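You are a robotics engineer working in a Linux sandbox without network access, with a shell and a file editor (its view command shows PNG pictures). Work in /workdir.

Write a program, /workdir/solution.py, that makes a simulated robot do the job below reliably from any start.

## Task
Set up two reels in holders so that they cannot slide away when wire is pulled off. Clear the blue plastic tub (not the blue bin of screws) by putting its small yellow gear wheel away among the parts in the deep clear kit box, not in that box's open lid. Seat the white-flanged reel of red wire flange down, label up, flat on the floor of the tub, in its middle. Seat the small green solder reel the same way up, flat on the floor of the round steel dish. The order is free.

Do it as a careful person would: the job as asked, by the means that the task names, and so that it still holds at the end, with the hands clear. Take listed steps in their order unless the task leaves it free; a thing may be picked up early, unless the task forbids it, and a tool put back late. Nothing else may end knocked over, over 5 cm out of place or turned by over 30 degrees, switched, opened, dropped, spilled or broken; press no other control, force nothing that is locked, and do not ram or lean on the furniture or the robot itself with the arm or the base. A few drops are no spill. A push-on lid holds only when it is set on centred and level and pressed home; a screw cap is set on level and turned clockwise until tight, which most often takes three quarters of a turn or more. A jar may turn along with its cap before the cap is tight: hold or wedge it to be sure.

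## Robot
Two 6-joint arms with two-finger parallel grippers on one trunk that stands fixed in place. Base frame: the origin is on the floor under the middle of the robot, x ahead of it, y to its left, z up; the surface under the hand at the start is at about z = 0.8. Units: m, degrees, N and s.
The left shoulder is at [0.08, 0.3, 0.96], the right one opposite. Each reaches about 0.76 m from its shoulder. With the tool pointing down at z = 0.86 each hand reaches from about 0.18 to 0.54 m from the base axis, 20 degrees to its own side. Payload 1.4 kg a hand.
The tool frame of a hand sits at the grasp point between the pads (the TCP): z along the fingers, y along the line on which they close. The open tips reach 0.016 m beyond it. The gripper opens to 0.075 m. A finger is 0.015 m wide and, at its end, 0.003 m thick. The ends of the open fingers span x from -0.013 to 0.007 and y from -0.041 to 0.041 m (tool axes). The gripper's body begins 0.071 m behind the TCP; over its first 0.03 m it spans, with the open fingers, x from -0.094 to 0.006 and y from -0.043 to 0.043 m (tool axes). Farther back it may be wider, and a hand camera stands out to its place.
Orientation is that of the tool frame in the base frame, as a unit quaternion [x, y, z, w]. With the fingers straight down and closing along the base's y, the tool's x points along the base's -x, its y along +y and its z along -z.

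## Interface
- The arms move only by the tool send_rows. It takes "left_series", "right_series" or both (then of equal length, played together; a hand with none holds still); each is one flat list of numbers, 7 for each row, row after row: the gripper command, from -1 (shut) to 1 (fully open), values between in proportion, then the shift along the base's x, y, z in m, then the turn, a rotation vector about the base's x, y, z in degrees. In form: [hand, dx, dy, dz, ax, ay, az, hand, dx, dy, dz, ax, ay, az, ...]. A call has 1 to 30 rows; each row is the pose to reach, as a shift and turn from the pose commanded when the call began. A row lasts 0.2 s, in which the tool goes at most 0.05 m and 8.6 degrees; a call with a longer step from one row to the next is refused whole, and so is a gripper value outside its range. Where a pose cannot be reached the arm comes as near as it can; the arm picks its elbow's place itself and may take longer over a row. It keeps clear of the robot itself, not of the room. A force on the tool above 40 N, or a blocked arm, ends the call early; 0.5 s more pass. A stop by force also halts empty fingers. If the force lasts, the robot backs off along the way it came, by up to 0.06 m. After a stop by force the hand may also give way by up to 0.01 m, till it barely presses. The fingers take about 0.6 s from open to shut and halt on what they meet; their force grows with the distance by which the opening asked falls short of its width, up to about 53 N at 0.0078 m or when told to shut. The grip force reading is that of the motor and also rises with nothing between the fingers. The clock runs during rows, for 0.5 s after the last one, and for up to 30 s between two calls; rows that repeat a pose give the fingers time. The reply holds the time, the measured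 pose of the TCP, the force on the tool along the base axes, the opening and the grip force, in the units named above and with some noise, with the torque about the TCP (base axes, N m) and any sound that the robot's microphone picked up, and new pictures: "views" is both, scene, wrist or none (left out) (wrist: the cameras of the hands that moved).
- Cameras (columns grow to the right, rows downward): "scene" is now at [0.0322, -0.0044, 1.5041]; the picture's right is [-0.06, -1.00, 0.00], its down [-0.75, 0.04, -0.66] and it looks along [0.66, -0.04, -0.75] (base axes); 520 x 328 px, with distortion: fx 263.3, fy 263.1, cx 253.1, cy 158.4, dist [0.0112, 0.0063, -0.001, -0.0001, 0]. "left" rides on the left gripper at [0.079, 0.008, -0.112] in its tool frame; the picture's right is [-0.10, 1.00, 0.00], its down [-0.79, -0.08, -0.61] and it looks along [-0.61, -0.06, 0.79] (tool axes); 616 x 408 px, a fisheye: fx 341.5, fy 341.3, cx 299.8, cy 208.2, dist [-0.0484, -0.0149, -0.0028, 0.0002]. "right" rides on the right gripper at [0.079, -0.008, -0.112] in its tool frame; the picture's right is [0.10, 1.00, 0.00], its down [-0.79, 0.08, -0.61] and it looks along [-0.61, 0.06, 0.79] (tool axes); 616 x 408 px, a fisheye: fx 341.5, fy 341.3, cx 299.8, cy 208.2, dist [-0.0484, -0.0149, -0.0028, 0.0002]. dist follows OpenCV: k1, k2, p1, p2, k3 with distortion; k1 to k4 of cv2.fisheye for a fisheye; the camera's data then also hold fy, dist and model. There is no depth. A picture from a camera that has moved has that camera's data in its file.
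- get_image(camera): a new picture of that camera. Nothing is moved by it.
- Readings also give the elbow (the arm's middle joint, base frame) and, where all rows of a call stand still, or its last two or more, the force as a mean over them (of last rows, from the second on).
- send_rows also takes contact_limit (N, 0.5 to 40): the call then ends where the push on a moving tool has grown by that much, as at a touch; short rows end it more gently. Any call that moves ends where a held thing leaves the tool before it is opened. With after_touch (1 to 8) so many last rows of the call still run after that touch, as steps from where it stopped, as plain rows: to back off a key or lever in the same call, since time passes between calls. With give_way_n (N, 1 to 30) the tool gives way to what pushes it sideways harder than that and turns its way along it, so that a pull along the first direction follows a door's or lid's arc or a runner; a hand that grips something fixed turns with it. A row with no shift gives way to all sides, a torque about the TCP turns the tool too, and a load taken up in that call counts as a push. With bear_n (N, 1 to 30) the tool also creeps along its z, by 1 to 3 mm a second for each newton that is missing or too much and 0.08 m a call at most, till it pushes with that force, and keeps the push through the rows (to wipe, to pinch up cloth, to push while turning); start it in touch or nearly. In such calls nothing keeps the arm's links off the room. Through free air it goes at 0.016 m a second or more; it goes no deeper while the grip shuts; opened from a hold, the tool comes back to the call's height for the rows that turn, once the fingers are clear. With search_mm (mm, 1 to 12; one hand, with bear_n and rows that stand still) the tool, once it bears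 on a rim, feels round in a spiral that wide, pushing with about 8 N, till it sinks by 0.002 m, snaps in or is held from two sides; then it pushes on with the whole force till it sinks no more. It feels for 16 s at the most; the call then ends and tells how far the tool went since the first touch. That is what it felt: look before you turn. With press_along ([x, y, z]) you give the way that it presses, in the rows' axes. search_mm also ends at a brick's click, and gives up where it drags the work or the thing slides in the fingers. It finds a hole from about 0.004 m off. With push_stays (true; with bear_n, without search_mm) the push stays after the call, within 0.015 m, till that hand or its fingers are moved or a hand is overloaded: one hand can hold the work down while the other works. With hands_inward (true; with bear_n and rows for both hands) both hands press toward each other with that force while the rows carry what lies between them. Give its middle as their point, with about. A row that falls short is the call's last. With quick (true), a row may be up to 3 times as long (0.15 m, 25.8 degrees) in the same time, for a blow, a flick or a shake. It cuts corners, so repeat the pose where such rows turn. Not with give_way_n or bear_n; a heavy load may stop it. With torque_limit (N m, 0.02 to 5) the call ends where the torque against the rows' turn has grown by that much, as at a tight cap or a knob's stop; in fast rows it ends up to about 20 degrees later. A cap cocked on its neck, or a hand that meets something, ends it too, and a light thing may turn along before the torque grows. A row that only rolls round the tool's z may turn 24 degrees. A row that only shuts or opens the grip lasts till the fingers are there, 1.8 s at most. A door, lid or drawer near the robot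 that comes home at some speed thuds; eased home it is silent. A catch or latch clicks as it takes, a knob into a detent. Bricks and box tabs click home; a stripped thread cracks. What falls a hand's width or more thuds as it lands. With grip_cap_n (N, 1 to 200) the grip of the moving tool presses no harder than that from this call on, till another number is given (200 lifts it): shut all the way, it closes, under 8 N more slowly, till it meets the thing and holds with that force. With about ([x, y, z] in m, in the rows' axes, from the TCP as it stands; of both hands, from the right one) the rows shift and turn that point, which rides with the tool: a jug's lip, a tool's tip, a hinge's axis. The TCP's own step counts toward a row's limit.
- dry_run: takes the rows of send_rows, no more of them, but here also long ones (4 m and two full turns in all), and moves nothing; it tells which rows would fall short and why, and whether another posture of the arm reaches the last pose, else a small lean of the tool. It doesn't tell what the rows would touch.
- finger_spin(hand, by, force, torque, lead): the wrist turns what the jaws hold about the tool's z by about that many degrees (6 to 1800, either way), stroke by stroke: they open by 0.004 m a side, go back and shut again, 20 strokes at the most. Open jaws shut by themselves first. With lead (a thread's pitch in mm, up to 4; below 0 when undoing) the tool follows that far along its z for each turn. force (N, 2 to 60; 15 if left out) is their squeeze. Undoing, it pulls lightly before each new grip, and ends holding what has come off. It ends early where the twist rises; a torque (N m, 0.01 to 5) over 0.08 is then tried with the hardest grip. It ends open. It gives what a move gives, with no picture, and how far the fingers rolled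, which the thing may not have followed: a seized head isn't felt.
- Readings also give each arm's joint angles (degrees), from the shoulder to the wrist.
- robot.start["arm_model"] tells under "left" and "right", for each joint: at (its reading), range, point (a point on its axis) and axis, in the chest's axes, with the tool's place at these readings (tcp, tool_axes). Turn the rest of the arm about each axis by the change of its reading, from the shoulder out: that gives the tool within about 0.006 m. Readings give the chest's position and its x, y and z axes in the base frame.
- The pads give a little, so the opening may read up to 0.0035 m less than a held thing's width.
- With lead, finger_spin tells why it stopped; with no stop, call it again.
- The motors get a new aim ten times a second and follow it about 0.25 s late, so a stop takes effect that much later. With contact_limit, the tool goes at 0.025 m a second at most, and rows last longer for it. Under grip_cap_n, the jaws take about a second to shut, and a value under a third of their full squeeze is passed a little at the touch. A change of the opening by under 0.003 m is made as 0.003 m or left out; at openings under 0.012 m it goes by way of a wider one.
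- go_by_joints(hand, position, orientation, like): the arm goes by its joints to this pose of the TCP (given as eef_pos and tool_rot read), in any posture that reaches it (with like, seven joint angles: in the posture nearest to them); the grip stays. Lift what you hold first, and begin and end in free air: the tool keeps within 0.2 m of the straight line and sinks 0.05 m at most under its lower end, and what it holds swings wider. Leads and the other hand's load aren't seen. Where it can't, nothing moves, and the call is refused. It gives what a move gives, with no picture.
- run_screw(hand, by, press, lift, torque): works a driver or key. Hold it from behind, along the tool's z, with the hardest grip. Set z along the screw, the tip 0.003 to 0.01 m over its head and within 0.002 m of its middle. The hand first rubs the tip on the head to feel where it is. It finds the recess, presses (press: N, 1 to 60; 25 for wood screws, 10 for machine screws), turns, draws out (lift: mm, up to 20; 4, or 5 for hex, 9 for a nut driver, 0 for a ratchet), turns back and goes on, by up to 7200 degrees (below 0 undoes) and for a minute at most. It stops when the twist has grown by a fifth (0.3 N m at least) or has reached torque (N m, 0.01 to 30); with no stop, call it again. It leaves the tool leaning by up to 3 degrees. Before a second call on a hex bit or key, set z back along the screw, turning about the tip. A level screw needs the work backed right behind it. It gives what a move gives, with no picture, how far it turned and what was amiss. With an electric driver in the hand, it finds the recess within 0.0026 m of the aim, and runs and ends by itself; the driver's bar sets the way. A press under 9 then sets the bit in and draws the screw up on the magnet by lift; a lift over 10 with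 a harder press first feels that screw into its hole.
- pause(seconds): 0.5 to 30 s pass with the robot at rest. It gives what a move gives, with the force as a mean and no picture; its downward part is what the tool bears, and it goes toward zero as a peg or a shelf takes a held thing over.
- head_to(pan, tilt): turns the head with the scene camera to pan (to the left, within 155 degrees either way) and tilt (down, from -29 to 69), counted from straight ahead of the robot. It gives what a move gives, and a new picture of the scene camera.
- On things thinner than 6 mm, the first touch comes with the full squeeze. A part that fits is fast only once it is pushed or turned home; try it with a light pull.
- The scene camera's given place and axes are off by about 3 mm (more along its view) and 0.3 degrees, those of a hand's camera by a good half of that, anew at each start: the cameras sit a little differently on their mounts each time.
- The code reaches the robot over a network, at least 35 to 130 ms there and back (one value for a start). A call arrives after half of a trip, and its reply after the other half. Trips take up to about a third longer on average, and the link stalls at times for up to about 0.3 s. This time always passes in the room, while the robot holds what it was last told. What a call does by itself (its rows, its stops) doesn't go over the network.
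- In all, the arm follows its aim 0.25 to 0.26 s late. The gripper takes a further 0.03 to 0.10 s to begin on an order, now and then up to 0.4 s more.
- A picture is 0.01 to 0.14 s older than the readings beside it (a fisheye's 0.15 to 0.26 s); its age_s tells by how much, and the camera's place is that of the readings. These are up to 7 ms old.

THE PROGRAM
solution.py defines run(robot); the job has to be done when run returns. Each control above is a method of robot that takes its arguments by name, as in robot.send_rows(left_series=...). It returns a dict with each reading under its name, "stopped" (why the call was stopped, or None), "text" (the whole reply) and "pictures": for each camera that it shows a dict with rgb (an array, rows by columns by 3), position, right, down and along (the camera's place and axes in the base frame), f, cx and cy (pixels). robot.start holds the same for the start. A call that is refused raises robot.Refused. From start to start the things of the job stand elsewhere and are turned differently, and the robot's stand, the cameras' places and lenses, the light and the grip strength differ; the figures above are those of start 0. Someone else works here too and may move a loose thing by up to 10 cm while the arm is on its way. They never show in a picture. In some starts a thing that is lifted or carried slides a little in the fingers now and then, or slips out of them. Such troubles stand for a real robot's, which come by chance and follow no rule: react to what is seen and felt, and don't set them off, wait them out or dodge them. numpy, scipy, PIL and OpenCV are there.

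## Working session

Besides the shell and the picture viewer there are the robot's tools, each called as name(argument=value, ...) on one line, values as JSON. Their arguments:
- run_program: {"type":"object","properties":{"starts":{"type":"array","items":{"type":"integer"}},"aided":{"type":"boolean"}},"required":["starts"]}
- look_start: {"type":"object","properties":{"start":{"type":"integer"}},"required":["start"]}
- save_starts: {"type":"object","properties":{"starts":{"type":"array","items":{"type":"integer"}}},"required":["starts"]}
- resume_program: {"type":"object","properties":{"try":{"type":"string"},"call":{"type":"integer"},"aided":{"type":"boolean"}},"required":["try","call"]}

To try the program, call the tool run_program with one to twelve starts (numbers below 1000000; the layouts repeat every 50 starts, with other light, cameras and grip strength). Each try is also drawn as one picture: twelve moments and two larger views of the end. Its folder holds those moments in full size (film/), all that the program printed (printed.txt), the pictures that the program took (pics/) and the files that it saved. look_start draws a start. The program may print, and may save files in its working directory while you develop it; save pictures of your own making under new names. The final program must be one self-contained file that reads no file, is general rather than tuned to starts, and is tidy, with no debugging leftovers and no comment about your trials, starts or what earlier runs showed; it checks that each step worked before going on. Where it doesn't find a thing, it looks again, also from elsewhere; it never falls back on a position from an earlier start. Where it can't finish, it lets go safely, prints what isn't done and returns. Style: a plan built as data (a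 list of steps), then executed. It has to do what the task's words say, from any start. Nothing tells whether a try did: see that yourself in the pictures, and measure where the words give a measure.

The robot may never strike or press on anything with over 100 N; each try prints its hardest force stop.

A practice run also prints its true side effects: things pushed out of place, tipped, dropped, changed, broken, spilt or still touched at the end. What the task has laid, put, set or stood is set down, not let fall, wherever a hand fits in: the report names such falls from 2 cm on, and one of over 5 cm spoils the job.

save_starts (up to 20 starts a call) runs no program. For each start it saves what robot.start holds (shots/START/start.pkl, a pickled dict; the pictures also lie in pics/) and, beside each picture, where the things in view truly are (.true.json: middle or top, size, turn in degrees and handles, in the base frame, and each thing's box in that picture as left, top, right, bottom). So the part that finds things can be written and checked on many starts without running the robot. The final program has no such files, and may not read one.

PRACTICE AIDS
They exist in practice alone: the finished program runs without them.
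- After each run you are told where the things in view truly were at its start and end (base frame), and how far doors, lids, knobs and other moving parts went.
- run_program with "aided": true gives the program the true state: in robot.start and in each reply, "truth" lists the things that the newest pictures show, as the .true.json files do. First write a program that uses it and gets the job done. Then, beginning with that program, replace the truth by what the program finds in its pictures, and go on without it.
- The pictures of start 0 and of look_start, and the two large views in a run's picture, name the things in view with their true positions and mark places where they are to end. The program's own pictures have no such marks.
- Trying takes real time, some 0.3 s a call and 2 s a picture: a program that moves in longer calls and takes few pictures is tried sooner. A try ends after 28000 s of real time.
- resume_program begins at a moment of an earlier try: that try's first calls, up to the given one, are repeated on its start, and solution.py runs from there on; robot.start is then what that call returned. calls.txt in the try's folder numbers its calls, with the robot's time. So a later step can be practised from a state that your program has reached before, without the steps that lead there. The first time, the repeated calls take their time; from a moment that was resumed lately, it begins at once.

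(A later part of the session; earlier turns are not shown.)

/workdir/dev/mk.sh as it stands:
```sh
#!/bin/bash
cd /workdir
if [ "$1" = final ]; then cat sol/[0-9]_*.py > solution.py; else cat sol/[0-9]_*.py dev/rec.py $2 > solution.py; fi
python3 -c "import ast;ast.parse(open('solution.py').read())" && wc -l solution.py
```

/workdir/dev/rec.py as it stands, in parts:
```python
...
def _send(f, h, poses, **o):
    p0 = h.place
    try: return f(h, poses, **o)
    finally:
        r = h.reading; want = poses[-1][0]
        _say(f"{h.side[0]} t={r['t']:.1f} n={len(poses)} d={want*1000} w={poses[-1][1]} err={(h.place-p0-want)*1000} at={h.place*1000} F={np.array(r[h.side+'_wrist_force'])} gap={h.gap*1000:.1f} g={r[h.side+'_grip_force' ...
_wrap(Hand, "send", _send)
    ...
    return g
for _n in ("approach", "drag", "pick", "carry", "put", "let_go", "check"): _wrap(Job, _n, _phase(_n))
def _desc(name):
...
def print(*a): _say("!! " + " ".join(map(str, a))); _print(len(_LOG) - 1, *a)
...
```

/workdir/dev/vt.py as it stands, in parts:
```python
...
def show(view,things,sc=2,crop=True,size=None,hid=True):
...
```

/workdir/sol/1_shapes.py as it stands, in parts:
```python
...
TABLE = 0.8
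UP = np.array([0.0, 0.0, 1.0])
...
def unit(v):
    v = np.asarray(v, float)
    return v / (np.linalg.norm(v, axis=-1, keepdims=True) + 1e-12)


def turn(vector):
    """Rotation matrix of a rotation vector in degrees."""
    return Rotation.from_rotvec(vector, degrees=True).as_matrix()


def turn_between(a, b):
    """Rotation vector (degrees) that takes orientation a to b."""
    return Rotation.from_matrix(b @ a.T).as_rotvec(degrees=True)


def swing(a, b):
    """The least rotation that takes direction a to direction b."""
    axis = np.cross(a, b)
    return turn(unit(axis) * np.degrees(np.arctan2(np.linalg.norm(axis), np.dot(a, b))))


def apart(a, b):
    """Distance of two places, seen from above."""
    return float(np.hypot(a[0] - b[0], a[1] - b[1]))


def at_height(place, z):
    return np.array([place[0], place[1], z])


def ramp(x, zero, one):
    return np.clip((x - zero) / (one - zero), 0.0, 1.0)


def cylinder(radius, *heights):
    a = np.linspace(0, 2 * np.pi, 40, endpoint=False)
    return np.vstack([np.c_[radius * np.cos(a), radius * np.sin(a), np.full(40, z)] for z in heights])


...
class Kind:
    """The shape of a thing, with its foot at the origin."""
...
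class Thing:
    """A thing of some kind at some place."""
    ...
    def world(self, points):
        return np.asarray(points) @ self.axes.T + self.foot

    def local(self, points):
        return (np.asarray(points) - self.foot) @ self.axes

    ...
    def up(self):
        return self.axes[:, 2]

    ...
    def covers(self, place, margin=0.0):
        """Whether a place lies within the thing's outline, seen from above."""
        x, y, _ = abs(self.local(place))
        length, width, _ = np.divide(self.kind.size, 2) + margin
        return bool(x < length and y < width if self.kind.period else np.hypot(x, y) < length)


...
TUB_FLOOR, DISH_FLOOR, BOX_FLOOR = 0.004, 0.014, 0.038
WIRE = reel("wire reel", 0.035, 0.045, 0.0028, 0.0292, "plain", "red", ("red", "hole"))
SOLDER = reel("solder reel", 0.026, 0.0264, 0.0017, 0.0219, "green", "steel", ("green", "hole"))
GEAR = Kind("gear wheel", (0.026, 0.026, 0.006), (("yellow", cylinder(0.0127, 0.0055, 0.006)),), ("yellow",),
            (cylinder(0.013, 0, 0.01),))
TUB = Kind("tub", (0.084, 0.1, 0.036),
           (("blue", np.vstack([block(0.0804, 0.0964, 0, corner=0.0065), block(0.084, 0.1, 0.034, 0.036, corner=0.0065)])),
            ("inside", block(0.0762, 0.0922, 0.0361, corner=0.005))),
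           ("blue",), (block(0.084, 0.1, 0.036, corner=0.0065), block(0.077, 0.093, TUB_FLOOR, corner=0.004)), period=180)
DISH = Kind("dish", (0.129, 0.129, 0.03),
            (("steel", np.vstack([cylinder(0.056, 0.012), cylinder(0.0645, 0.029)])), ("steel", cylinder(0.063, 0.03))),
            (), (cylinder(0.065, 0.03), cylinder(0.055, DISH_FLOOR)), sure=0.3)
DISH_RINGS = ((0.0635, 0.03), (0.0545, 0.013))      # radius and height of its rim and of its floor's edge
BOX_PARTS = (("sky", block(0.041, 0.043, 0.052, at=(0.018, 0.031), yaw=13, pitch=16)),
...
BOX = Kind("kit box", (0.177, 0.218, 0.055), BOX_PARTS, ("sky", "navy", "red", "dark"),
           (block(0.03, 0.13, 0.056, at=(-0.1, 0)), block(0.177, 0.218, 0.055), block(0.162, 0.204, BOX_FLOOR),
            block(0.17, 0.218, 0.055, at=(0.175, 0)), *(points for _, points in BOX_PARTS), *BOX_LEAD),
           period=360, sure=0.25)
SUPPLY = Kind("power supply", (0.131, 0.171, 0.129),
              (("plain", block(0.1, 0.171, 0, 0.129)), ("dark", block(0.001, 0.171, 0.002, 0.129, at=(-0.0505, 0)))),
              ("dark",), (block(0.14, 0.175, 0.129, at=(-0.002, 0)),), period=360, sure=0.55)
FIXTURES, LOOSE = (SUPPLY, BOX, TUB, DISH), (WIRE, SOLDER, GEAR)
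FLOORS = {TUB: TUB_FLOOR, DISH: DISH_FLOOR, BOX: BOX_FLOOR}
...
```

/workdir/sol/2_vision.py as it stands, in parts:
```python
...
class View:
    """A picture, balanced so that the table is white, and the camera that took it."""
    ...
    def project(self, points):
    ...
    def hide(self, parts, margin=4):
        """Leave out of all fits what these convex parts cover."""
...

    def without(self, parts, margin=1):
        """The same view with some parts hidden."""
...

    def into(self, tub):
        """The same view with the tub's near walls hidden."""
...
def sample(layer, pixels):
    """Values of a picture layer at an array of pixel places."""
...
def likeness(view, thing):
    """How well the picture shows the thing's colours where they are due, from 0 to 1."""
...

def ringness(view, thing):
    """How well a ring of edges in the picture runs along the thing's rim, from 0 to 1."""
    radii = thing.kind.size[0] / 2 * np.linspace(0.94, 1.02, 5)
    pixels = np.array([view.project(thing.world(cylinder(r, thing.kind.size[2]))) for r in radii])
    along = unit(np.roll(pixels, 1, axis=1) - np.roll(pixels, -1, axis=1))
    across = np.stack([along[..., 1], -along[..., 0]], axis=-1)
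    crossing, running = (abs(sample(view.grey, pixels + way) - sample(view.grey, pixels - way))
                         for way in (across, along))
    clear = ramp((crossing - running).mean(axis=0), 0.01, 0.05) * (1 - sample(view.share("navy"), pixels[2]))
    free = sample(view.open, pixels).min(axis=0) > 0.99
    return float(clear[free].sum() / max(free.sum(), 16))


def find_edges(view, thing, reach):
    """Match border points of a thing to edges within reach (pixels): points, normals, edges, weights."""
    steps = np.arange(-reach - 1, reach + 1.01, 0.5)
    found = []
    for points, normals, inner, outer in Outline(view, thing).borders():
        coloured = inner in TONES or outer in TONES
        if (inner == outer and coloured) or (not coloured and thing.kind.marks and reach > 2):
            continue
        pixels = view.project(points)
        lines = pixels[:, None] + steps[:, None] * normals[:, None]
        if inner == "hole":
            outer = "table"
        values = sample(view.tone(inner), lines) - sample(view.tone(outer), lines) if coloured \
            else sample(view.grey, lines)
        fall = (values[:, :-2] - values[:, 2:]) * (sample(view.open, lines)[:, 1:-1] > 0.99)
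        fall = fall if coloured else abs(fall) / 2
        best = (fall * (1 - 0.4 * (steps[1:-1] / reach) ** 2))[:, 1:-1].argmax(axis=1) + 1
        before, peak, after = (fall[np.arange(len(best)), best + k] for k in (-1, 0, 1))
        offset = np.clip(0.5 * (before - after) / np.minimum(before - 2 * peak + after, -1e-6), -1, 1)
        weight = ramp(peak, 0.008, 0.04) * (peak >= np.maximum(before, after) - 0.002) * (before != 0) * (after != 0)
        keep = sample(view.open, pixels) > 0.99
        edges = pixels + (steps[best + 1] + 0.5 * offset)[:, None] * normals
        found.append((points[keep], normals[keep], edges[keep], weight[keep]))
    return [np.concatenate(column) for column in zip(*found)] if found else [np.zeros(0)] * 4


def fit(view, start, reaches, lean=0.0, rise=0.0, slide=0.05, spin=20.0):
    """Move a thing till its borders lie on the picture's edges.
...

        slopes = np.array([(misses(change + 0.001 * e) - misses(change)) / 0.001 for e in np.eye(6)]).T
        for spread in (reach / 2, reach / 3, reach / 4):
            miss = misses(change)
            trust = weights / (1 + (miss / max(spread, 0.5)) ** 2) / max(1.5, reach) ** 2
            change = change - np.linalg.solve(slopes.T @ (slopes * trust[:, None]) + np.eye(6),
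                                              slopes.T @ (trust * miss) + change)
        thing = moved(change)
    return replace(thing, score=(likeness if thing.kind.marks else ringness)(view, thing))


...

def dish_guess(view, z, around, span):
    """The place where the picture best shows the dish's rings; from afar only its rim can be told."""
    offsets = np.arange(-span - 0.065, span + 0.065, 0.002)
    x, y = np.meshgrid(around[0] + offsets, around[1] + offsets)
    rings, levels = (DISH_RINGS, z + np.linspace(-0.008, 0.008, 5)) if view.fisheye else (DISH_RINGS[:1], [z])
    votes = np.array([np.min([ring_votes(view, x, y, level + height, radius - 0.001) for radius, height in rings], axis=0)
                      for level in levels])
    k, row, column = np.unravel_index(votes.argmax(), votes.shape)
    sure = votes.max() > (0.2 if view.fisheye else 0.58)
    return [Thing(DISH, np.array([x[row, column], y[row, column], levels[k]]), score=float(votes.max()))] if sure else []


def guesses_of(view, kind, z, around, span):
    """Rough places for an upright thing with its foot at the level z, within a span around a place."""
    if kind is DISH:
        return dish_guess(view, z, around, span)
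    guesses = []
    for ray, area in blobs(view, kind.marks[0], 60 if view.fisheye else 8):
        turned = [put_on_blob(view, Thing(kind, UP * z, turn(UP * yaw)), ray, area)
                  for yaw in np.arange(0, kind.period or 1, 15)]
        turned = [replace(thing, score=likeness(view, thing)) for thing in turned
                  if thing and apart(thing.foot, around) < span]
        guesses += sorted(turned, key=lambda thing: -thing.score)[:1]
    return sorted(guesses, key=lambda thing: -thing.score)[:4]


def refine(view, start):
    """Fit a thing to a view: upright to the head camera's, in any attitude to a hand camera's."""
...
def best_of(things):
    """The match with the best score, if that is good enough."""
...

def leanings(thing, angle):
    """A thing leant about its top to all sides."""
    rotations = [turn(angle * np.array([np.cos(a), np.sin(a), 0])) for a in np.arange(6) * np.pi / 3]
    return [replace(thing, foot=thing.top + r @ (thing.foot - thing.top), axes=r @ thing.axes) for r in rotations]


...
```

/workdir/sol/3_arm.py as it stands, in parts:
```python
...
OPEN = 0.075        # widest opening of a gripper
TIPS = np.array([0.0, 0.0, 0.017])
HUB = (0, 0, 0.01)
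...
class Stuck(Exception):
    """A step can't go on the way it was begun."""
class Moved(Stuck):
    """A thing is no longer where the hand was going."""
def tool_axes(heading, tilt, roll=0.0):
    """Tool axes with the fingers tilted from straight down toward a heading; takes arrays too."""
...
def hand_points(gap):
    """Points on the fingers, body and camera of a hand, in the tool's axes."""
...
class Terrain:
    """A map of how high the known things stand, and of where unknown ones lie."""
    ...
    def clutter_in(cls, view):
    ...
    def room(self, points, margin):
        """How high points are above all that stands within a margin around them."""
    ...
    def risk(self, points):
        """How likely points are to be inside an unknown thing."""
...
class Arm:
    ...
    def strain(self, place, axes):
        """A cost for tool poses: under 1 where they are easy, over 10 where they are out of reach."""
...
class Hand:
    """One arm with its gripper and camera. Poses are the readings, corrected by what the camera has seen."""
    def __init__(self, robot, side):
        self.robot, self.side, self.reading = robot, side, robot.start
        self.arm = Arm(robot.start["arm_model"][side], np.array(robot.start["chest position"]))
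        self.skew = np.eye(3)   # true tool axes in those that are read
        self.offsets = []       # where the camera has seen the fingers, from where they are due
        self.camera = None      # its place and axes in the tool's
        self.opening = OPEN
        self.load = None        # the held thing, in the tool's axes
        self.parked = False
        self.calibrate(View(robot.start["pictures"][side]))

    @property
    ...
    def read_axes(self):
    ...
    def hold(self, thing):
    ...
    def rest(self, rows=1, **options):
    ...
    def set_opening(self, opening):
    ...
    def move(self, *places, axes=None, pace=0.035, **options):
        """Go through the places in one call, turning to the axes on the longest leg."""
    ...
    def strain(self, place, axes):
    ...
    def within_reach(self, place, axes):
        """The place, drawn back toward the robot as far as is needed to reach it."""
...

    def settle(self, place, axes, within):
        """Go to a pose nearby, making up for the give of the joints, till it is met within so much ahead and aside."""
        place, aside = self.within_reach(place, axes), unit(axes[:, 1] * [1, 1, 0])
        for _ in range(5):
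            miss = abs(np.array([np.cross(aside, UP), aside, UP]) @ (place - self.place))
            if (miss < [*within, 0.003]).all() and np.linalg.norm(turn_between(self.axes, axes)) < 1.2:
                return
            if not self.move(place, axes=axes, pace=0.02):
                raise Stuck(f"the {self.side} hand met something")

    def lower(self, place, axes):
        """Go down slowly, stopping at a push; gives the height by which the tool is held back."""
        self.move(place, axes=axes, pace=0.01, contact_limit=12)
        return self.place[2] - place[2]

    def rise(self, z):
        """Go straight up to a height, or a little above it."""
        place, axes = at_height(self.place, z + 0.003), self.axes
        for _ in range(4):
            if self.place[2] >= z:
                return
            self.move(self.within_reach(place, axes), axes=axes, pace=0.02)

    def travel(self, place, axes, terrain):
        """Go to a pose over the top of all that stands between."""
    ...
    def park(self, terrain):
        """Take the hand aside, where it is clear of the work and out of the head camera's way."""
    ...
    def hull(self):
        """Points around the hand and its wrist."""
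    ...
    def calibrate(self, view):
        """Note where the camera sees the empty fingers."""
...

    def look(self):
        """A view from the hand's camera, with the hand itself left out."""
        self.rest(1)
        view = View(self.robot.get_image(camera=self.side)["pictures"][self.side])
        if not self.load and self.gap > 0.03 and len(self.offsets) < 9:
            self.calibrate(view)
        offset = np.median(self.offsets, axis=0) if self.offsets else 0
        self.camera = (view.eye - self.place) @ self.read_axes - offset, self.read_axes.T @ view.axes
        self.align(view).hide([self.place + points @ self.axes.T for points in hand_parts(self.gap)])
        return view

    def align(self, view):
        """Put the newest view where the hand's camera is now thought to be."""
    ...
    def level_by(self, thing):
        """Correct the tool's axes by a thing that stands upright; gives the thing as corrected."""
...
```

View /workdir/tmp/m.png

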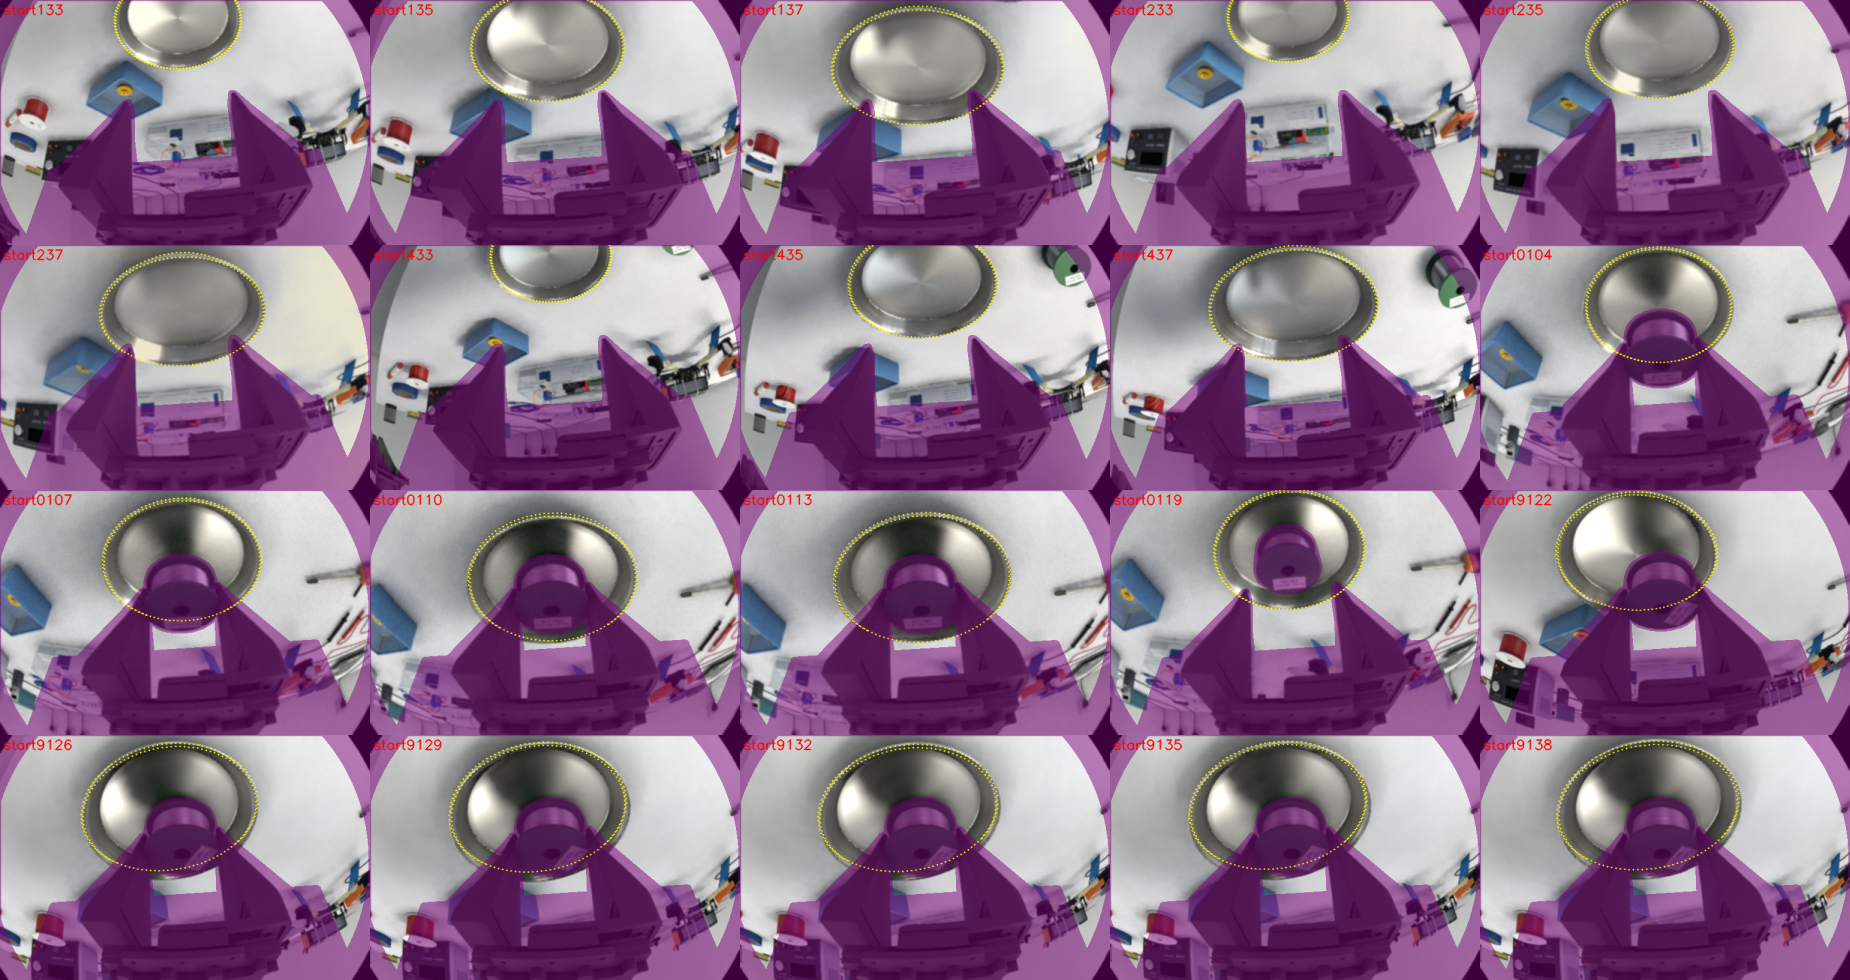

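```bash
cd /workdir && python3 - <<'EOF'
def sub(f,a,b):
    s=open(f).read(); assert s.count(a)==1,(f,a,s.count(a)); open(f,'w').write(s.replace(a,b))
def cut(f,a,b,new=''):
    s=open(f).read(); i=s.index(a); j=s.index(b,i); open(f,'w').write(s[:i]+new+s[j:])
V='sol/2_vision.py'; S='sol/1_shapes.py'; A='sol/3_arm.py'
cut(V,'def ringness','def find_edges')
sub(V,'score=(likeness if thing.kind.marks else ringness)(view, thing)','score=likeness(view, thing)')
sub(V,'(not coloured and thing.kind.marks and reach > 2)','(not coloured and reach > 2)')
sub(V,'def dish_guess(view, z, around, span):\n    """The place where the picture best shows the dish\'s rings; from afar only its rim can be told."""',
      'def find_dish(view, around, span):\n    """The dish where the picture best shows its rings, or None; from afar only its rim can be told."""')
sub(V,'''    rings, levels = (DISH_RINGS, z + np.linspace(-0.008, 0.008, 5)) if view.fisheye else (DISH_RINGS[:1], [z])
''','''    rings, levels = (DISH_RINGS, TABLE + np.linspace(-0.01, 0.01, 7)) if view.fisheye else (DISH_RINGS[:1], [TABLE])
''')
cut(V,'    sure = votes.max() >','def guesses_of','''    if votes.max() < (0.2 if view.fisheye else 0.58):
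        return None
    return Thing(DISH, np.array([x[row, column], y[row, column], levels[k]]), score=float(votes.max()))


''')
sub(V,'''    if kind is DISH:
        return dish_guess(view, z, around, span)
''','')
cut(S,'DISH = Kind("dish"','DISH_RINGS','''DISH = Kind("dish", (0.129, 0.129, 0.03), (), solids=(cylinder(0.065, 0.03), cylinder(0.055, DISH_FLOOR)))
''')
sub(V,'def leanings(','''def hidden(view, thing):
    """Whether most of a thing's top is out of sight."""
    rim = thing.world(cylinder(thing.kind.size[0] / 2, thing.kind.size[2]))
    return sample(view.open, view.project(rim)).mean() < 0.6


def leanings(''')
sub(A,'''    def rise(self, z):''','''    def touch_down(self, most):
        """Creep down by that much at most, till the hand or its load rests lightly on something."""
        self.rest(min(30, 4 + round(most / 0.0015)), bear_n=2, press_along=[0, 0, -1])

    def rise(self, z):''')
sub(A,'''    def settle(self, place, axes, within):
        """Go to a pose nearby, making up for the give of the joints, till it is met within so much ahead and aside."""''',
'''    def settle(self, place, axes, within):
        """Go to a pose nearby, making up for the give of the joints, till it is met within so much ahead, aside, up."""''')
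sub(A,'(miss < [*within, 0.003]).all()','(miss < within).all()')
sub(A,'''        """Go down slowly, stopping at a push; gives the height by which the tool is held back."""
        self.move(place, axes=axes, pace=0.01, contact_limit=12)
        return self.place[2] - place[2]
''','''        """Go down slowly, stopping at a push."""
        self.move(place, axes=axes, pace=0.01, contact_limit=12)
''')
EOF
cat > sol/4_job.py <<'EOF'


# --------------------------------------------------------------------- steps

@dataclass(frozen=True)
class Step:
    """Take a thing and set it down in a holder."""
    what: str
    kind: Kind
    holder: Kind
    spot: tuple         # where its foot is to be, in the holder's axes
    leeway: float       # how far from there it may end
    over: float         # how high above the spot it clears the holder
    pinch: float        # the height at which the fingers take it
    depth: float        # where that lies along the tool's z
    opening: float      # of the fingers around it
    flat: bool = True   # whether it has to go down level

    def grasp(self, thing, axes):
        """Where the TCP is to be to take the thing with these tool axes; the tips stay above its foot."""
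        place = thing.world([0, 0, self.pinch]) - axes @ [-0.002, 0, self.depth]
        tips = place + axes @ [0.0055, 0, 0.016]
        return place + thing.up * np.maximum(0, -thing.local(tips)[..., 2:])

    def release(self, holder, load, axes):
        """Where the TCP is to be when the held thing rests on the spot."""
        sunk = (axes @ load.up)[..., :2]
        rise = np.linalg.norm(sunk, axis=-1, keepdims=True) * self.kind.size[0] / 2
        return holder.world(self.spot) + UP * rise - axes @ load.foot

    def holds(self, thing, holder, doubt=0.0):
        """Whether a thing, as seen, is where this step is to bring it."""
        off = holder.local(thing.foot) - self.spot
        if not self.flat:
            return holder.covers(thing.foot, doubt - 0.012) and off[2] < 0.025
        return np.hypot(*off[:2]) < self.leeway + doubt and abs(off[2]) < 0.009 and thing.lean < 6


def grid(*ranges):
    return [values.ravel() for values in np.meshgrid(*ranges)]


def pose_cost(hand, terrain, places, axes, gap, rise):
    """How awkward tool poses are, together with those that much above them."""
    points = places[:, None] + hand_points(gap) @ axes.transpose(0, 2, 1)
    touching = np.maximum(0, -terrain.room(points, 0.002).min(axis=1) - 0.001)
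    close = sum(ramp(terrain.room(points, margin), 0.008, -0.004).sum(axis=1) for margin in (0.006, 0.012, 0.02))
    return (hand.strain(places, axes) + hand.strain(places + UP * rise, axes)
            + 1000 * touching + 0.05 * close + 0.3 * terrain.risk(points).sum(axis=1))


def levelled(axes, load):
    """Tool axes near the given ones in which the held thing stands upright."""
    return swing(axes @ load.up, UP) @ axes


def best_release(hand, step, holder, load, terrain):
    """The cost and the tool axes of the best way to set a held thing down."""
    heading = hand.arm.heading(holder.world(step.spot))
    if step.flat:
        start = levelled(tool_axes(heading, 20), load)
        axes = turn(np.arange(-180, 180, 5)[:, None] * UP) @ start
        cost = np.zeros(len(axes))
    else:
        axes = tool_axes(*grid(heading + np.arange(-60, 61, 10), np.arange(20, 71, 5), np.arange(-90, 91, 15)))
        cost = 6 * (1 - (axes @ load.up)[:, 2])
    cost = cost + pose_cost(hand, terrain, step.release(holder, load, axes), axes, step.opening, 0.7 * step.over)
    return cost.min(), axes[cost.argmin()]


def best_grasp(hand, step, thing, holder, terrain):
    """The cost and the tool axes of the best way to take a thing, with setting it down in mind."""
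    options = []
    for tilt in range(10, 56, 5):
        axes = swing(UP, thing.up) @ tool_axes(hand.arm.heading(thing.foot) + np.arange(-180, 180, 5), tilt)
        places = step.grasp(thing, axes)
        cost = pose_cost(hand, terrain, places, axes, step.opening, 0.04) + ((tilt - 15) / 20) ** 2
        best = cost.argmin()
        load = replace(thing, foot=(thing.foot - places[best]) @ axes[best], axes=axes[best].T @ thing.axes)
        later = best_release(hand, step, holder, load, terrain)[0] if step.flat else 0
        options.append((cost[best] + later, axes[best]))
    return min(options, key=lambda option: option[0])


def best_drag(hand, thing, terrain):
    """The cost and the tool axes of the best way to put the shut fingertips on top of a thing."""
    heading, tilt = grid(hand.arm.heading(thing.foot) + np.arange(-90, 91, 10), np.arange(10, 46, 5))
    axes = tool_axes(heading, tilt)
    cost = pose_cost(hand, terrain, thing.world(HUB) - axes @ TIPS, axes, 0, 0.03) + ((tilt - 10) / 20) ** 2
    return cost.min(), axes[cost.argmin()]


def best_peek(hand, place, terrain):
    """The cost, the TCP and the tool axes of the best way to look down on a place."""
    axes = tool_axes(*grid(hand.arm.heading(place) + np.arange(-60, 61, 15), np.arange(0, 61, 10), np.arange(-90, 91, 30)))
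    eye, sight = hand.camera[0], hand.camera[1] @ unit([0, -0.25, 1])
    places = at_height(place, TABLE) - axes @ (eye + 0.26 * sight)
    cost = pose_cost(hand, terrain, places, axes, OPEN, 0) + 15 * (1 + (axes @ sight)[:, 2])
    return cost.min(), places[cost.argmin()], axes[cost.argmin()]


class Bench:
    """What has been seen on the bench."""

    def __init__(self):
        self.things, self.clutter = {}, None

    def __getitem__(self, kind):
        return self.things[kind]

    def terrain(self, without=None):
        return Terrain([thing for kind, thing in self.things.items() if kind is not without], self.clutter)

    def holder_at(self, place, margin=0.0):
        """The holder that stands at a place, if any."""
        return next((self[kind] for kind in FLOORS if kind in self.things and self[kind].covers(place, margin)), None)

    def is_free(self, step):
        """Whether no other thing is seen in a step's holder."""
        return not any(kind in LOOSE and kind is not step.kind and self[step.holder].covers(thing.foot)
                       for kind, thing in self.things.items() if step.holder in self.things)

    def locate(self, view, kind, around, span, last=None):
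        """The best match for a thing within a span around a place, or None."""
        def matches(view, z, around, span, start):
            starts = guesses_of(view, kind, z, around, span) + ([start] if start else [])
            return [refine(view, start) for start in starts]

        if kind is DISH:
            return find_dish(view, around, span)
        if kind in FIXTURES:
            return best_of(matches(view, last.foot[2] if last else TABLE, around, span, last))
        solid = Terrain([self[fixed] for fixed in (SUPPLY, BOX) if fixed in self.things])
        found = [thing for thing in matches(view, TABLE, around, span, last) if solid.room(thing.foot, 0) > -0.025]
        for holder in (self[fixed] for fixed in FLOORS if fixed in self.things):
            if holder.covers(around, span) and (holder.kind is not BOX or kind is GEAR):
                inner = view.into(holder) if holder.kind is TUB else view
                inside = matches(inner, holder.foot[2] + FLOORS[holder.kind], holder.foot, max(holder.kind.size) / 2,
                                 last if last and holder.covers(last.foot) else None)
                inside = best_of([thing for thing in inside if holder.covers(thing.foot)])
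                if inside:
                    found = [inside] + [thing for thing in found if not holder.covers(thing.foot, 0.01)]
        return best_of([thing for thing in found if apart(thing.foot, around) < span])

    def scan(self, view, before):
        """Take from a view of the head camera the things that aren't known yet."""
        for kind in FIXTURES + LOOSE:
            if kind not in self.things:
                last = before.get(kind)
                thing = self.locate(view, kind, (0.3, 0.0, TABLE), 0.65 if kind in FIXTURES else 0.56, last)
                if thing:
                    self.things[kind] = thing
        if self.clutter is None:
            view.hide([thing.world(np.vstack([points, points * [1, 1, 0]]))
                       for thing in self.things.values() for points in thing.kind.solids], 2)
            self.clutter = Terrain.clutter_in(view)


class Job:
    """The robot at work."""
    HEAD_POSES = ((0, 54), (-25, 50), (25, 50), (0, 66))
    TOO_AWKWARD = 25
    TRIES = 6

    def __init__(self, robot):
        self.robot, self.bench = robot, Bench()
        self.hands = [Hand(robot, side) for side in ("left", "right")]
        self.last_seen = {}
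        self.origin = None      # the tool's pose in which the held thing was taken

    # ---- looking

    def survey(self, needed):
        """Find the things with the head camera, from several head poses if those needed don't show."""
        self.clear_hands()
        self.last_seen.update(self.bench.things)
        self.bench = Bench()
        for pan, tilt in self.HEAD_POSES:
            view = View(self.robot.head_to(pan=pan, tilt=tilt)["pictures"]["scene"])
            view.hide([hand.hull() for hand in self.hands], 2)
            self.bench.scan(view, self.last_seen)
            if all(kind in self.bench.things for kind in needed):
                return

    def search(self, kind):
        """Look with the hands' cameras for a thing that the head doesn't see."""
        places = [self.last_seen[kind].foot] if kind in self.last_seen else []
        places += [self.bench[holder].foot for holder in FLOORS if holder in self.bench.things and kind in LOOSE]
        places += [(x, y, TABLE) for y in (-0.22, 0.22) for x in (0.38, 0.58)]
        for place in places:
            terrain = self.bench.terrain()
            cost, tcp, axes, hand = min(((*best_peek(hand, place, terrain), hand) for hand in self.hands),
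                                        key=lambda option: option[0])
            if cost < self.TOO_AWKWARD:
                self.clear_hands(but=hand)
                hand.opening = OPEN
                hand.travel(tcp, axes, terrain)
                view, holder = hand.look(), self.bench.holder_at(place)
                if holder:
                    self.see(hand, view, holder.kind)
                thing = self.bench.locate(hand.align(view), kind, place, 0.18)
                if thing:
                    self.bench.things[kind] = thing
                    return
        raise Stuck(f"the {kind.name} is nowhere to be seen")

    def see(self, hand, view, kind, upright=False):
        """Find a thing again in a hand's view; one that is known to stand upright tells how the tool truly lies."""
        last = self.bench[kind]
        thing = self.bench.locate(view, kind, last.foot, 0.14, last)
        if not thing:
            raise Stuck(f"the {kind.name} doesn't show in the {hand.side} hand's camera")
        self.bench.things[kind] = hand.level_by(thing) if upright or kind is TUB else thing
        return self.bench[kind]

    def see_loose(self, hand, kind):
        """Look at a thing that lies on the bench or in a holder."""
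        view, last = hand.look(), self.bench[kind]
        holder = self.bench.holder_at(last.foot, kind.size[0] / 2)
        if holder:
            now = self.see(hand, view.without([last.world(kind.solids[0])]), holder.kind)
            view = hand.align(view)
            last = self.bench.things[kind] = replace(last, foot=last.foot + now.foot - holder.foot)
            if kind is GEAR and now.kind is TUB and hidden(view.into(now), last):
                return last
        thing = self.see(hand, view, kind, upright=not holder and kind is not GEAR)
        if holder and kind is not GEAR:
            thing = best_of([thing] + [refine(view, start) for start in leanings(thing, 20)])
        if thing.lean < (12 if kind is GEAR else 3):
            thing = replace(thing, axes=np.eye(3))
        self.bench.things[kind] = thing
        return thing

    def see_held(self, hand, view):
        """Find how the held thing lies in the fingers."""
        held = fit(view, hand.held, (16, 12, 8, 4, 2, 2), lean=8, rise=0.006, slide=0.006)
        if held.score > 0.6 * held.kind.sure:
            hand.hold(held)
        self.last_seen[held.kind] = hand.held

    def see_holder(self, hand, kind):
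        """Look at the held thing and at the holder under it."""
        view = hand.look()
        self.see_held(hand, view.into(self.bench[kind]) if kind is TUB else view)
        return self.see(hand, view.without([hand.held.world(hand.load.kind.solids[0])], 3), kind)

    # ---- moving things

    def clear_hands(self, but=None):
        for hand in self.hands:
            if hand is not but:
                hand.park(self.bench.terrain())

    def approach(self, step):
        """Bring the better hand over the thing, following it if it moves. Gives the hand and its axes."""
        hands = self.hands
        for _ in range(7):
            thing, terrain = self.bench[step.kind], self.bench.terrain(step.kind)
            tub = self.bench.holder_at(thing.foot)
            cornered = step.kind is GEAR and tub and tub.kind is TUB and not tub.covers(thing.foot, -0.028)
            cost, axes, hand = min(((*(best_drag(hand, thing, terrain) if cornered else
                                       best_grasp(hand, step, thing, self.bench[step.holder], terrain)), hand)
                                    for hand in hands), key=lambda option: option[0])
            if cost > self.TOO_AWKWARD:
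                raise Stuck(f"no hand can get at the {step.kind.name}")
            self.clear_hands(but=hand)
            hand.opening = 0 if cornered else step.opening
            hover = hand.within_reach(step.grasp(thing, axes) + UP * 0.06, axes)
            arrived = len(hands) == 1 and apart(hover, hand.place) < 0.03
            if arrived and np.linalg.norm(turn_between(hand.axes, axes)) < 15:
                if not cornered:
                    return hand, axes
                self.drag(hand, step.kind, axes, tub.foot)
            else:
                hand.travel(hover, axes, self.bench.terrain())
            self.see_loose(hand, step.kind)
            hands = [hand]
        raise Stuck(f"the {step.kind.name} doesn't stay where it can be taken")

    def drag(self, hand, kind, axes, goal):
        """Press the shut fingertips lightly on a thing and draw it to a place."""
        hand.set_opening(0)
        thing = self.bench[kind]
        way = at_height(goal - thing.foot, 0)
        touch = thing.world(HUB) + 0.003 * unit(way) - axes @ TIPS
        hand.settle(touch + UP * 0.03, axes, (0.002, 0.001, 0.006))
        hand.lower(touch + UP * 0.008, axes)
        hand.settle(at_height(touch, hand.place[2]), axes, (0.002, 0.0015, 0.02))
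        hand.touch_down(hand.place[2] - touch[2] + 0.004)
        hand.move(hand.place - UP * 0.004, hand.place - UP * 0.004 + way + 0.004 * unit(way), pace=0.006)
        self.bench.things[kind] = replace(thing, foot=thing.foot + way)
        hand.rise(touch[2] + 0.04)

    def straddle(self, hand, step, axes):
        """Line the open fingers up over the thing and lower them around it."""
        slack = (step.opening - step.kind.size[0]) / 2
        thing = self.bench[step.kind]

        def miss():
            nonlocal thing
            last, thing = thing, self.see_loose(hand, step.kind)
            if apart(last.foot, thing.foot) > 0.012:
                raise Moved(f"the {step.kind.name} has moved")
            return step.grasp(thing, axes) - hand.place

        for _ in range(5):
            hand.settle(step.grasp(thing, axes) + UP * 0.03, axes, (0.003, 0.25 * slack, 0.005))
            if abs(at_height(miss(), 0) @ axes[:, 1]) < 0.35 * slack:
                break
        last_bit = 0.005 if step.kind is GEAR else 0.0
        for _ in range(4):
            hand.lower(step.grasp(thing, axes) + UP * last_bit, axes)
            off = miss()
            if abs(off @ axes[:, 1]) > slack + 0.001:
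                raise Moved(f"the {step.kind.name} isn't between the fingers")
            if off[2] > -last_bit - 0.003 and apart(off, (0, 0)) < 0.004:
                if last_bit:
                    hand.touch_down(0.003 - off[2])
                return
        raise Stuck(f"the fingers don't go down around the {step.kind.name}")

    def pick(self, hand, step):
        """Shut the fingers on the thing, lift it a little and see how it is held."""
        hand.set_opening(0)
        if abs(hand.gap - step.kind.size[0]) > 0.006:
            hand.set_opening(step.opening)
            raise Stuck(f"the fingers missed the {step.kind.name}")
        thing = self.last_seen[step.kind] = self.bench.things.pop(step.kind)
        self.origin = hand.place, hand.axes
        hand.hold(thing)
        hand.rise(hand.place[2] + 0.008)
        holder = self.bench.holder_at(thing.foot)
        view = hand.look()
        self.see_held(hand, view.into(holder) if holder and holder.kind is TUB else view)

    def carry(self, hand, step):
        """Bring the held thing over its spot, following the holder if it moves. Gives the tool's axes."""
        for _ in range(4):
            holder, terrain = self.bench[step.holder], self.bench.terrain()
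            cost, axes = best_release(hand, step, holder, hand.load, terrain)
            if cost > self.TOO_AWKWARD:
                raise Stuck(f"the hand can't get at the {step.holder.name}")
            hand.travel(step.release(holder, hand.load, axes) + UP * step.over, axes, terrain)
            if apart(self.see_holder(hand, step.holder).foot, holder.foot) < 0.02:
                return best_release(hand, step, self.bench[step.holder], hand.load, self.bench.terrain())[1]
        raise Stuck(f"the {step.holder.name} keeps moving")

    def put(self, hand, step, axes):
        """Lower the held thing onto its spot, looking on the way, till it rests there."""
        def goal(rise):
            return hand.within_reach(step.release(self.bench[step.holder], hand.load, axes) + UP * rise, axes)

        within = 0.25 * step.leeway
        for rise in (step.over - 0.006, 0.009):
            for _ in range(4):
                axes = levelled(axes, hand.load) if step.flat else axes
                if rise < 0.02 and hand.place[2] > goal(rise)[2] + 0.008:
                    hand.lower(goal(rise), axes)
                else:
                    hand.settle(goal(rise), axes, (within, within, 0.004))
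                self.see_holder(hand, step.holder)
                if apart(goal(rise), hand.place) < 1.5 * within and (hand.held.lean < 2.5 or not step.flat):
                    break
        hand.touch_down(hand.place[2] - goal(0)[2] + (0.006 if step.flat else 0.015))
        self.see_holder(hand, step.holder)
        if hand.place[2] - goal(0)[2] > (0.008 if step.flat else 0.02):
            raise Stuck(f"the {step.kind.name} doesn't go down into the {step.holder.name}")

    def let_go(self, hand, step):
        """Open the fingers around the thing that has been set down and lift them clear."""
        self.bench.things[step.kind], hand.load = hand.held, None
        hand.set_opening(step.opening)
        hand.rise(hand.place[2] + 0.035)

    def check(self, hand, step):
        """Make sure with the hand's camera that the thing rests where it should."""
        if not step.holds(self.see_loose(hand, step.kind), self.bench[step.holder]):
            raise Stuck(f"the {step.kind.name} didn't come to rest in its place")

    def put_back(self, hand, step):
        """Set the held thing down where it was taken."""
        place, axes = self.origin
        hand.travel(place + UP * 0.04, axes, self.bench.terrain())
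        hand.settle(place + UP * 0.04, axes, (0.002, 0.002, 0.005))
        hand.lower(place + UP * 0.01, axes)
        hand.touch_down(hand.place[2] - place[2] + 0.004)
        self.let_go(hand, step)

    # ---- the plan

    def carry_out(self, step):
        """One try at a step."""
        for kind in (step.holder, step.kind):
            if kind not in self.bench.things:
                self.search(kind)
        for _ in range(3):
            hand, axes = self.approach(step)
            try:
                self.straddle(hand, step, axes)
                break
            except Moved:
                hand.rise(self.bench[step.kind].foot[2] + 0.07)
        else:
            raise Stuck(f"the {step.kind.name} keeps moving")
        self.pick(hand, step)
        self.put(hand, step, self.carry(hand, step))
        self.let_go(hand, step)
        self.check(hand, step)

    def recover(self, step):
        """Leave both hands empty and open after a try that failed."""
        for hand in self.hands:
            if hand.load:
                try:
                    self.put_back(hand, step)
                except (Stuck, self.robot.Refused):
                    if hand.load:
                        hand.touch_down(0.04)
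                        self.let_go(hand, step)

    def still_holds(self, step):
        """Whether nothing that the head sees speaks against a step that was done."""
        thing, holder = self.bench.things.get(step.kind), self.bench.things.get(step.holder)
        return not (thing and holder) or step.holds(thing, holder, doubt=0.008)

    def work(self, plan):
        """Try the steps till all are done and still hold. Gives those that aren't done, with the reason."""
        due, tries = {step: "not begun" for step in plan}, {step: 0 for step in plan}
        while True:
            self.survey([step.holder for step in plan] + [step.kind for step in due])
            due.update({step: "it didn't stay there" for step in plan if step not in due and not self.still_holds(step)})
            ready = [step for step in plan if step in due and tries[step] < self.TRIES and self.bench.is_free(step)]
            if not ready:
                return due
            step = ready[0]
            tries[step] += 1
            try:
                self.carry_out(step)
                del due[step]
            except (Stuck, self.robot.Refused) as trouble:
                print(f"{step.what}, try {tries[step]}: {trouble}")
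                due[step] = str(trouble)
                self.recover(step)


PLAN = [
    Step("gear wheel in the kit box", GEAR, BOX, spot=(-0.04, -0.031, BOX_FLOOR), leeway=0.012, over=0.04,
         pinch=0.002, depth=0.016, opening=0.038, flat=False),
    Step("wire reel in the tub", WIRE, TUB, spot=(0, 0, TUB_FLOOR), leeway=0.005, over=0.044,
         pinch=0.0436, depth=-0.002, opening=OPEN),
    Step("solder reel in the dish", SOLDER, DISH, spot=(0, 0, DISH_FLOOR), leeway=0.015, over=0.028,
         pinch=0.0255, depth=0.0, opening=0.064),
]


def run(robot):
    undone = Job(robot).work(PLAN)
    for step, reason in undone.items():
        print(f"not done: {step.what} ({reason})")
    if not undone:
        print("all done")
EOF
python3 - <<'EOF'
def sub(f,a,b):
    s=open(f).read(); assert s.count(a)==1,(f,a,s.count(a)); open(f,'w').write(s.replace(a,b))
A='/workdir/sol/3_arm.py'
sub(A,'''        self.camera = None      # its place and axes in the tool's
''','')
sub(A,'''        self.calibrate(View(robot.start["pictures"][side]))
''','''        view = View(robot.start["pictures"][side])
        self.calibrate(view)
        self.camera = self.mount(view)
''')
sub(A,'''    def look(self):''','''    def mount(self, view):
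        """The camera's place and axes in the tool's."""
        offset = np.median(self.offsets, axis=0) if self.offsets else 0
        return (view.eye - self.place) @ self.read_axes - offset, self.read_axes.T @ view.axes

    def look(self):''')
sub(A,'''        offset = np.median(self.offsets, axis=0) if self.offsets else 0
        self.camera = (view.eye - self.place) @ self.read_axes - offset, self.read_axes.T @ view.axes
        self.align''','''        self.camera = self.mount(view)
        self.align''')
R='/workdir/dev/rec.py'
sub(R,'("approach", "drag", "pick", "carry", "put", "let_go", "check")','("approach", "drag", "straddle", "pick", "carry", "put", "let_go", "check", "search", "put_back")')
sub(R,"{o or ''}","{'BEAR' if 'bear_n' in o else 'CL' if o else ''}")
EOF
dev/mk.sh
```

```text
1344 solution.py
```

run_program(starts=[0,9], aided=true)

```text
start 0: the program ran to its end; ended at 390 s after 290 calls; force stops 0; side effects: trimmer was pushed out of place; kit box was pushed out of place; pin header was pushed out of place; ribbon packet was pushed out of place; picture: runs/009_start0/film.png
truly, at the start (base frame, m): gear wheel middle [0.48, -0.08, 0.809], turned -180.0 degrees; deep kit box middle [0.714, -0.085, 0.827], turned 157.0 degrees; wire reel middle [0.367, -0.24, 0.822], turned -77.0 degrees; plastic cell tub middle [0.48, -0.08, 0.818], turned -180.0 degrees; solder reel middle [0.332, 0.212, 0.813], turned 72.0 degrees; dish top [0.501, 0.145, 0.814], turned -82.0 degrees; marker pen middle [0.33, -0.41, 0.809], turned -100.0 degrees; voltage knob middle [0.483, -0.427, 0.884], turned to 0.0 degrees (shut 0.0, open 270.0); output button middle [0.521, -0.379, 0.829], slid to -0.0 (shut 0.0, open 0.003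); supply power button middle [0.54, -0.346, 0.829], slid to -0.0 (shut 0.0, open 0.003); cross screwdriver middle [0.558, 0.385, 0.815], turned -87.0 degrees; steel parts dish middle [0.501, 0.145, 0.815], turned -82.0 degrees; bench power supply middle [0.561, -0.42, 0.864], turned -120.0 degrees; hex key middle [0.607, 0.455, 0.802], turned -100.0 degrees; masking tape middle [0.4, -0.57, 0.812], turned -180.0 degrees; deep kit box catch middle [0.601, -0.084, 0.854], turned to 90.0 degrees (shut 0.0, open 90.0)
truly, at the end (base frame, m): gear wheel middle [0.477, -0.074, 0.809], turned 178.0 degrees; deep kit box middle [0.647, -0.076, 0.827], turned 154.0 degrees; wire reel middle [0.425, -0.301, 0.822], turned -75.0 degrees; plastic cell tub middle [0.479, -0.063, 0.818], turned 158.0 degrees; solder reel middle [0.502, 0.147, 0.827], turned 71.0 degrees; dish top [0.501, 0.145, 0.814], turned -82.0 degrees; marker pen middle [0.33, -0.41, 0.809], turned -100.0 degrees; voltage knob middle [0.483, -0.427, 0.884], turned to 0.0 degrees (shut 0.0, open 270.0); masking tape middle [0.4, -0.57, 0.812], turned -180.0 degrees; output button middle [0.521, -0.379, 0.829], slid to -0.0 (shut 0.0, open 0.003); bench power supply middle [0.561, -0.42, 0.864], turned -120.0 degrees; supply power button middle [0.54, -0.346, 0.829], slid to -0.0 (shut 0.0, open 0.003); cross screwdriver middle [0.558, 0.385, 0.815], turned -87.0 degrees; wire offcut middle [0.382, -0.715, 0.802], turned -80.0 degrees; hex key middle [0.607, 0.455, 0.802], turned -100.0 degrees; steel parts dish middle [0.501, 0.145, 0.815], turned -82.0 degrees
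truly, parts that move: voltage knob turns from 0 (shut) to 270 (open) degrees: 0 at the start, 0 to 0 on the way, 0 at the end; output button slides from 0 (shut) to 3 (open) mm: -0 at the start, -0 to -0 on the way, -0 at the end; supply power button slides from 0 (shut) to 3 (open) mm: -0 at the start, -0 to -0 on the way, -0 at the end; deep kit box catch turns from 0 (shut) to 90 (open) degrees: 90 at the start, 90 to 90 on the way, 90 at the end; deep kit box catch turns from 0 (shut) to 90 (open) degrees: 90 at the start, 90 to 90 on the way, 90 at the end; deep kit box catch turns from 0 (shut) to 90 (open) degrees: 90 at the start, 90 to 90 on the way, 90 at the end; thumb stick turns from -25 (shut) to 25 (open) degrees: -0 at the start, -0 to -0 on the way, -0 at the end; servo horn turns from -90 (shut) to 90 (open) degrees: -0 at the start, -0 to -0 on the way, -0 at the end
30 gear wheel in the kit box, try 1: the kit box doesn't show in the right hand's camera
65 gear wheel in the kit box, try 2: the kit box doesn't show in the right hand's camera
112 gear wheel in the kit box, try 3: the gear wheel doesn't stay where it can be taken
165 gear wheel in the kit box, try 4: the kit box doesn't show in the right hand's camera
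216 gear wheel in the kit box, try 5: the kit box doesn't show in the right hand's camera
248 gear wheel in the kit box, try 6: the kit box is nowhere to be seen
290 not done: gear wheel in the kit box (the kit box is nowhere to be seen)
290 not done: wire reel in the tub (not begun)

start 9: the program ran to its end; ended at 446 s after 356 calls; force stops 0; side effects: cell tub was pushed out of place; picture: runs/009_start9/film.png
truly, at the start (base frame, m): gear wheel middle [0.53, -0.03, 0.809], turned -180.0 degrees; deep kit box middle [0.764, -0.035, 0.827], turned 157.0 degrees; wire reel middle [0.499, -0.2, 0.822], turned -162.0 degrees; plastic cell tub middle [0.53, -0.03, 0.818], turned -180.0 degrees; solder reel middle [0.541, 0.233, 0.813], turned 139.0 degrees; dish top [0.454, 0.111, 0.814], turned -4.0 degrees; marker pen middle [0.38, -0.36, 0.809], turned -100.0 degrees; output button middle [0.571, -0.329, 0.829], slid to -0.0 (shut 0.0, open 0.003); supply power button middle [0.59, -0.296, 0.829], slid to -0.0 (shut 0.0, open 0.003); steel parts dish middle [0.454, 0.111, 0.815], turned -4.0 degrees; bench power supply middle [0.611, -0.37, 0.864], turned -120.0 degrees; masking tape middle [0.45, -0.52, 0.812], turned -180.0 degrees; cross screwdriver middle [0.608, 0.435, 0.815], turned -87.0 degrees; hex key middle [0.657, 0.505, 0.802], turned -100.0 degrees; wire offcut middle [0.501, -0.642, 0.802], turned -150.0 degrees; deep kit box catch middle [0.651, -0.034, 0.854], turned to 90.0 degrees (shut 0.0, open 90.0)
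truly, at the end (base frame, m): gear wheel middle [0.486, -0.041, 0.809], turned 169.0 degrees; deep kit box middle [0.761, -0.035, 0.827], turned 157.0 degrees; wire reel middle [0.499, -0.2, 0.822], turned -162.0 degrees; plastic cell tub middle [0.467, -0.068, 0.818], turned 178.0 degrees; solder reel middle [0.456, 0.111, 0.827], turned 126.0 degrees; dish top [0.454, 0.111, 0.814], turned -4.0 degrees; marker pen middle [0.38, -0.36, 0.809], turned -100.0 degrees; masking tape middle [0.45, -0.52, 0.812], turned -180.0 degrees; voltage knob middle [0.533, -0.377, 0.884], turned to 0.0 degrees (shut 0.0, open 270.0); wire offcut middle [0.432, -0.665, 0.802], turned -80.0 degrees; output button middle [0.571, -0.329, 0.829], slid to -0.0 (shut 0.0, open 0.003); bench power supply middle [0.611, -0.37, 0.864], turned -120.0 degrees; wire offcut middle [0.501, -0.642, 0.802], turned -150.0 degrees; cross screwdriver middle [0.608, 0.435, 0.815], turned -87.0 degrees; supply power button middle [0.59, -0.296, 0.829], slid to -0.0 (shut 0.0, open 0.003); steel parts dish middle [0.454, 0.111, 0.815], turned -4.0 degrees
truly, parts that move: output button slides from 0 (shut) to 3 (open) mm: -0 at the start, -0 to -0 on the way, -0 at the end; supply power button slides from 0 (shut) to 3 (open) mm: -0 at the start, -0 to -0 on the way, -0 at the end; deep kit box catch turns from 0 (shut) to 90 (open) degrees: 90 at the start, 90 to 90 on the way, 90 at the end; voltage knob turns from 0 (shut) to 270 (open) degrees: 0 at the start, 0 to 0 on the way, 0 at the end; deep kit box catch turns from 0 (shut) to 90 (open) degrees: 90 at the start, 90 to 90 on the way, 90 at the end; deep kit box catch turns from 0 (shut) to 90 (open) degrees: 90 at the start, 90 to 90 on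 the way, 90 at the end; thumb stick turns from -25 (shut) to 25 (open) degrees: -0 at the start, -0 to -0 on the way, 0 at the end; servo horn turns from -90 (shut) to 90 (open) degrees: -0 at the start, -0 to -0 on the way, -0 at the end
34 gear wheel in the kit box, try 1: the kit box doesn't show in the right hand's camera
85 gear wheel in the kit box, try 2: the kit box doesn't show in the right hand's camera
135 gear wheel in the kit box, try 3: the gear wheel doesn't stay where it can be taken
204 gear wheel in the kit box, try 4: the kit box doesn't show in the right hand's camera
271 gear wheel in the kit box, try 5: the kit box doesn't show in the right hand's camera
309 gear wheel in the kit box, try 6: the kit box doesn't show in the right hand's camera
356 not done: gear wheel in the kit box (the kit box doesn't show in the right hand's camera)
356 not done: wire reel in the tub (not begun)
```

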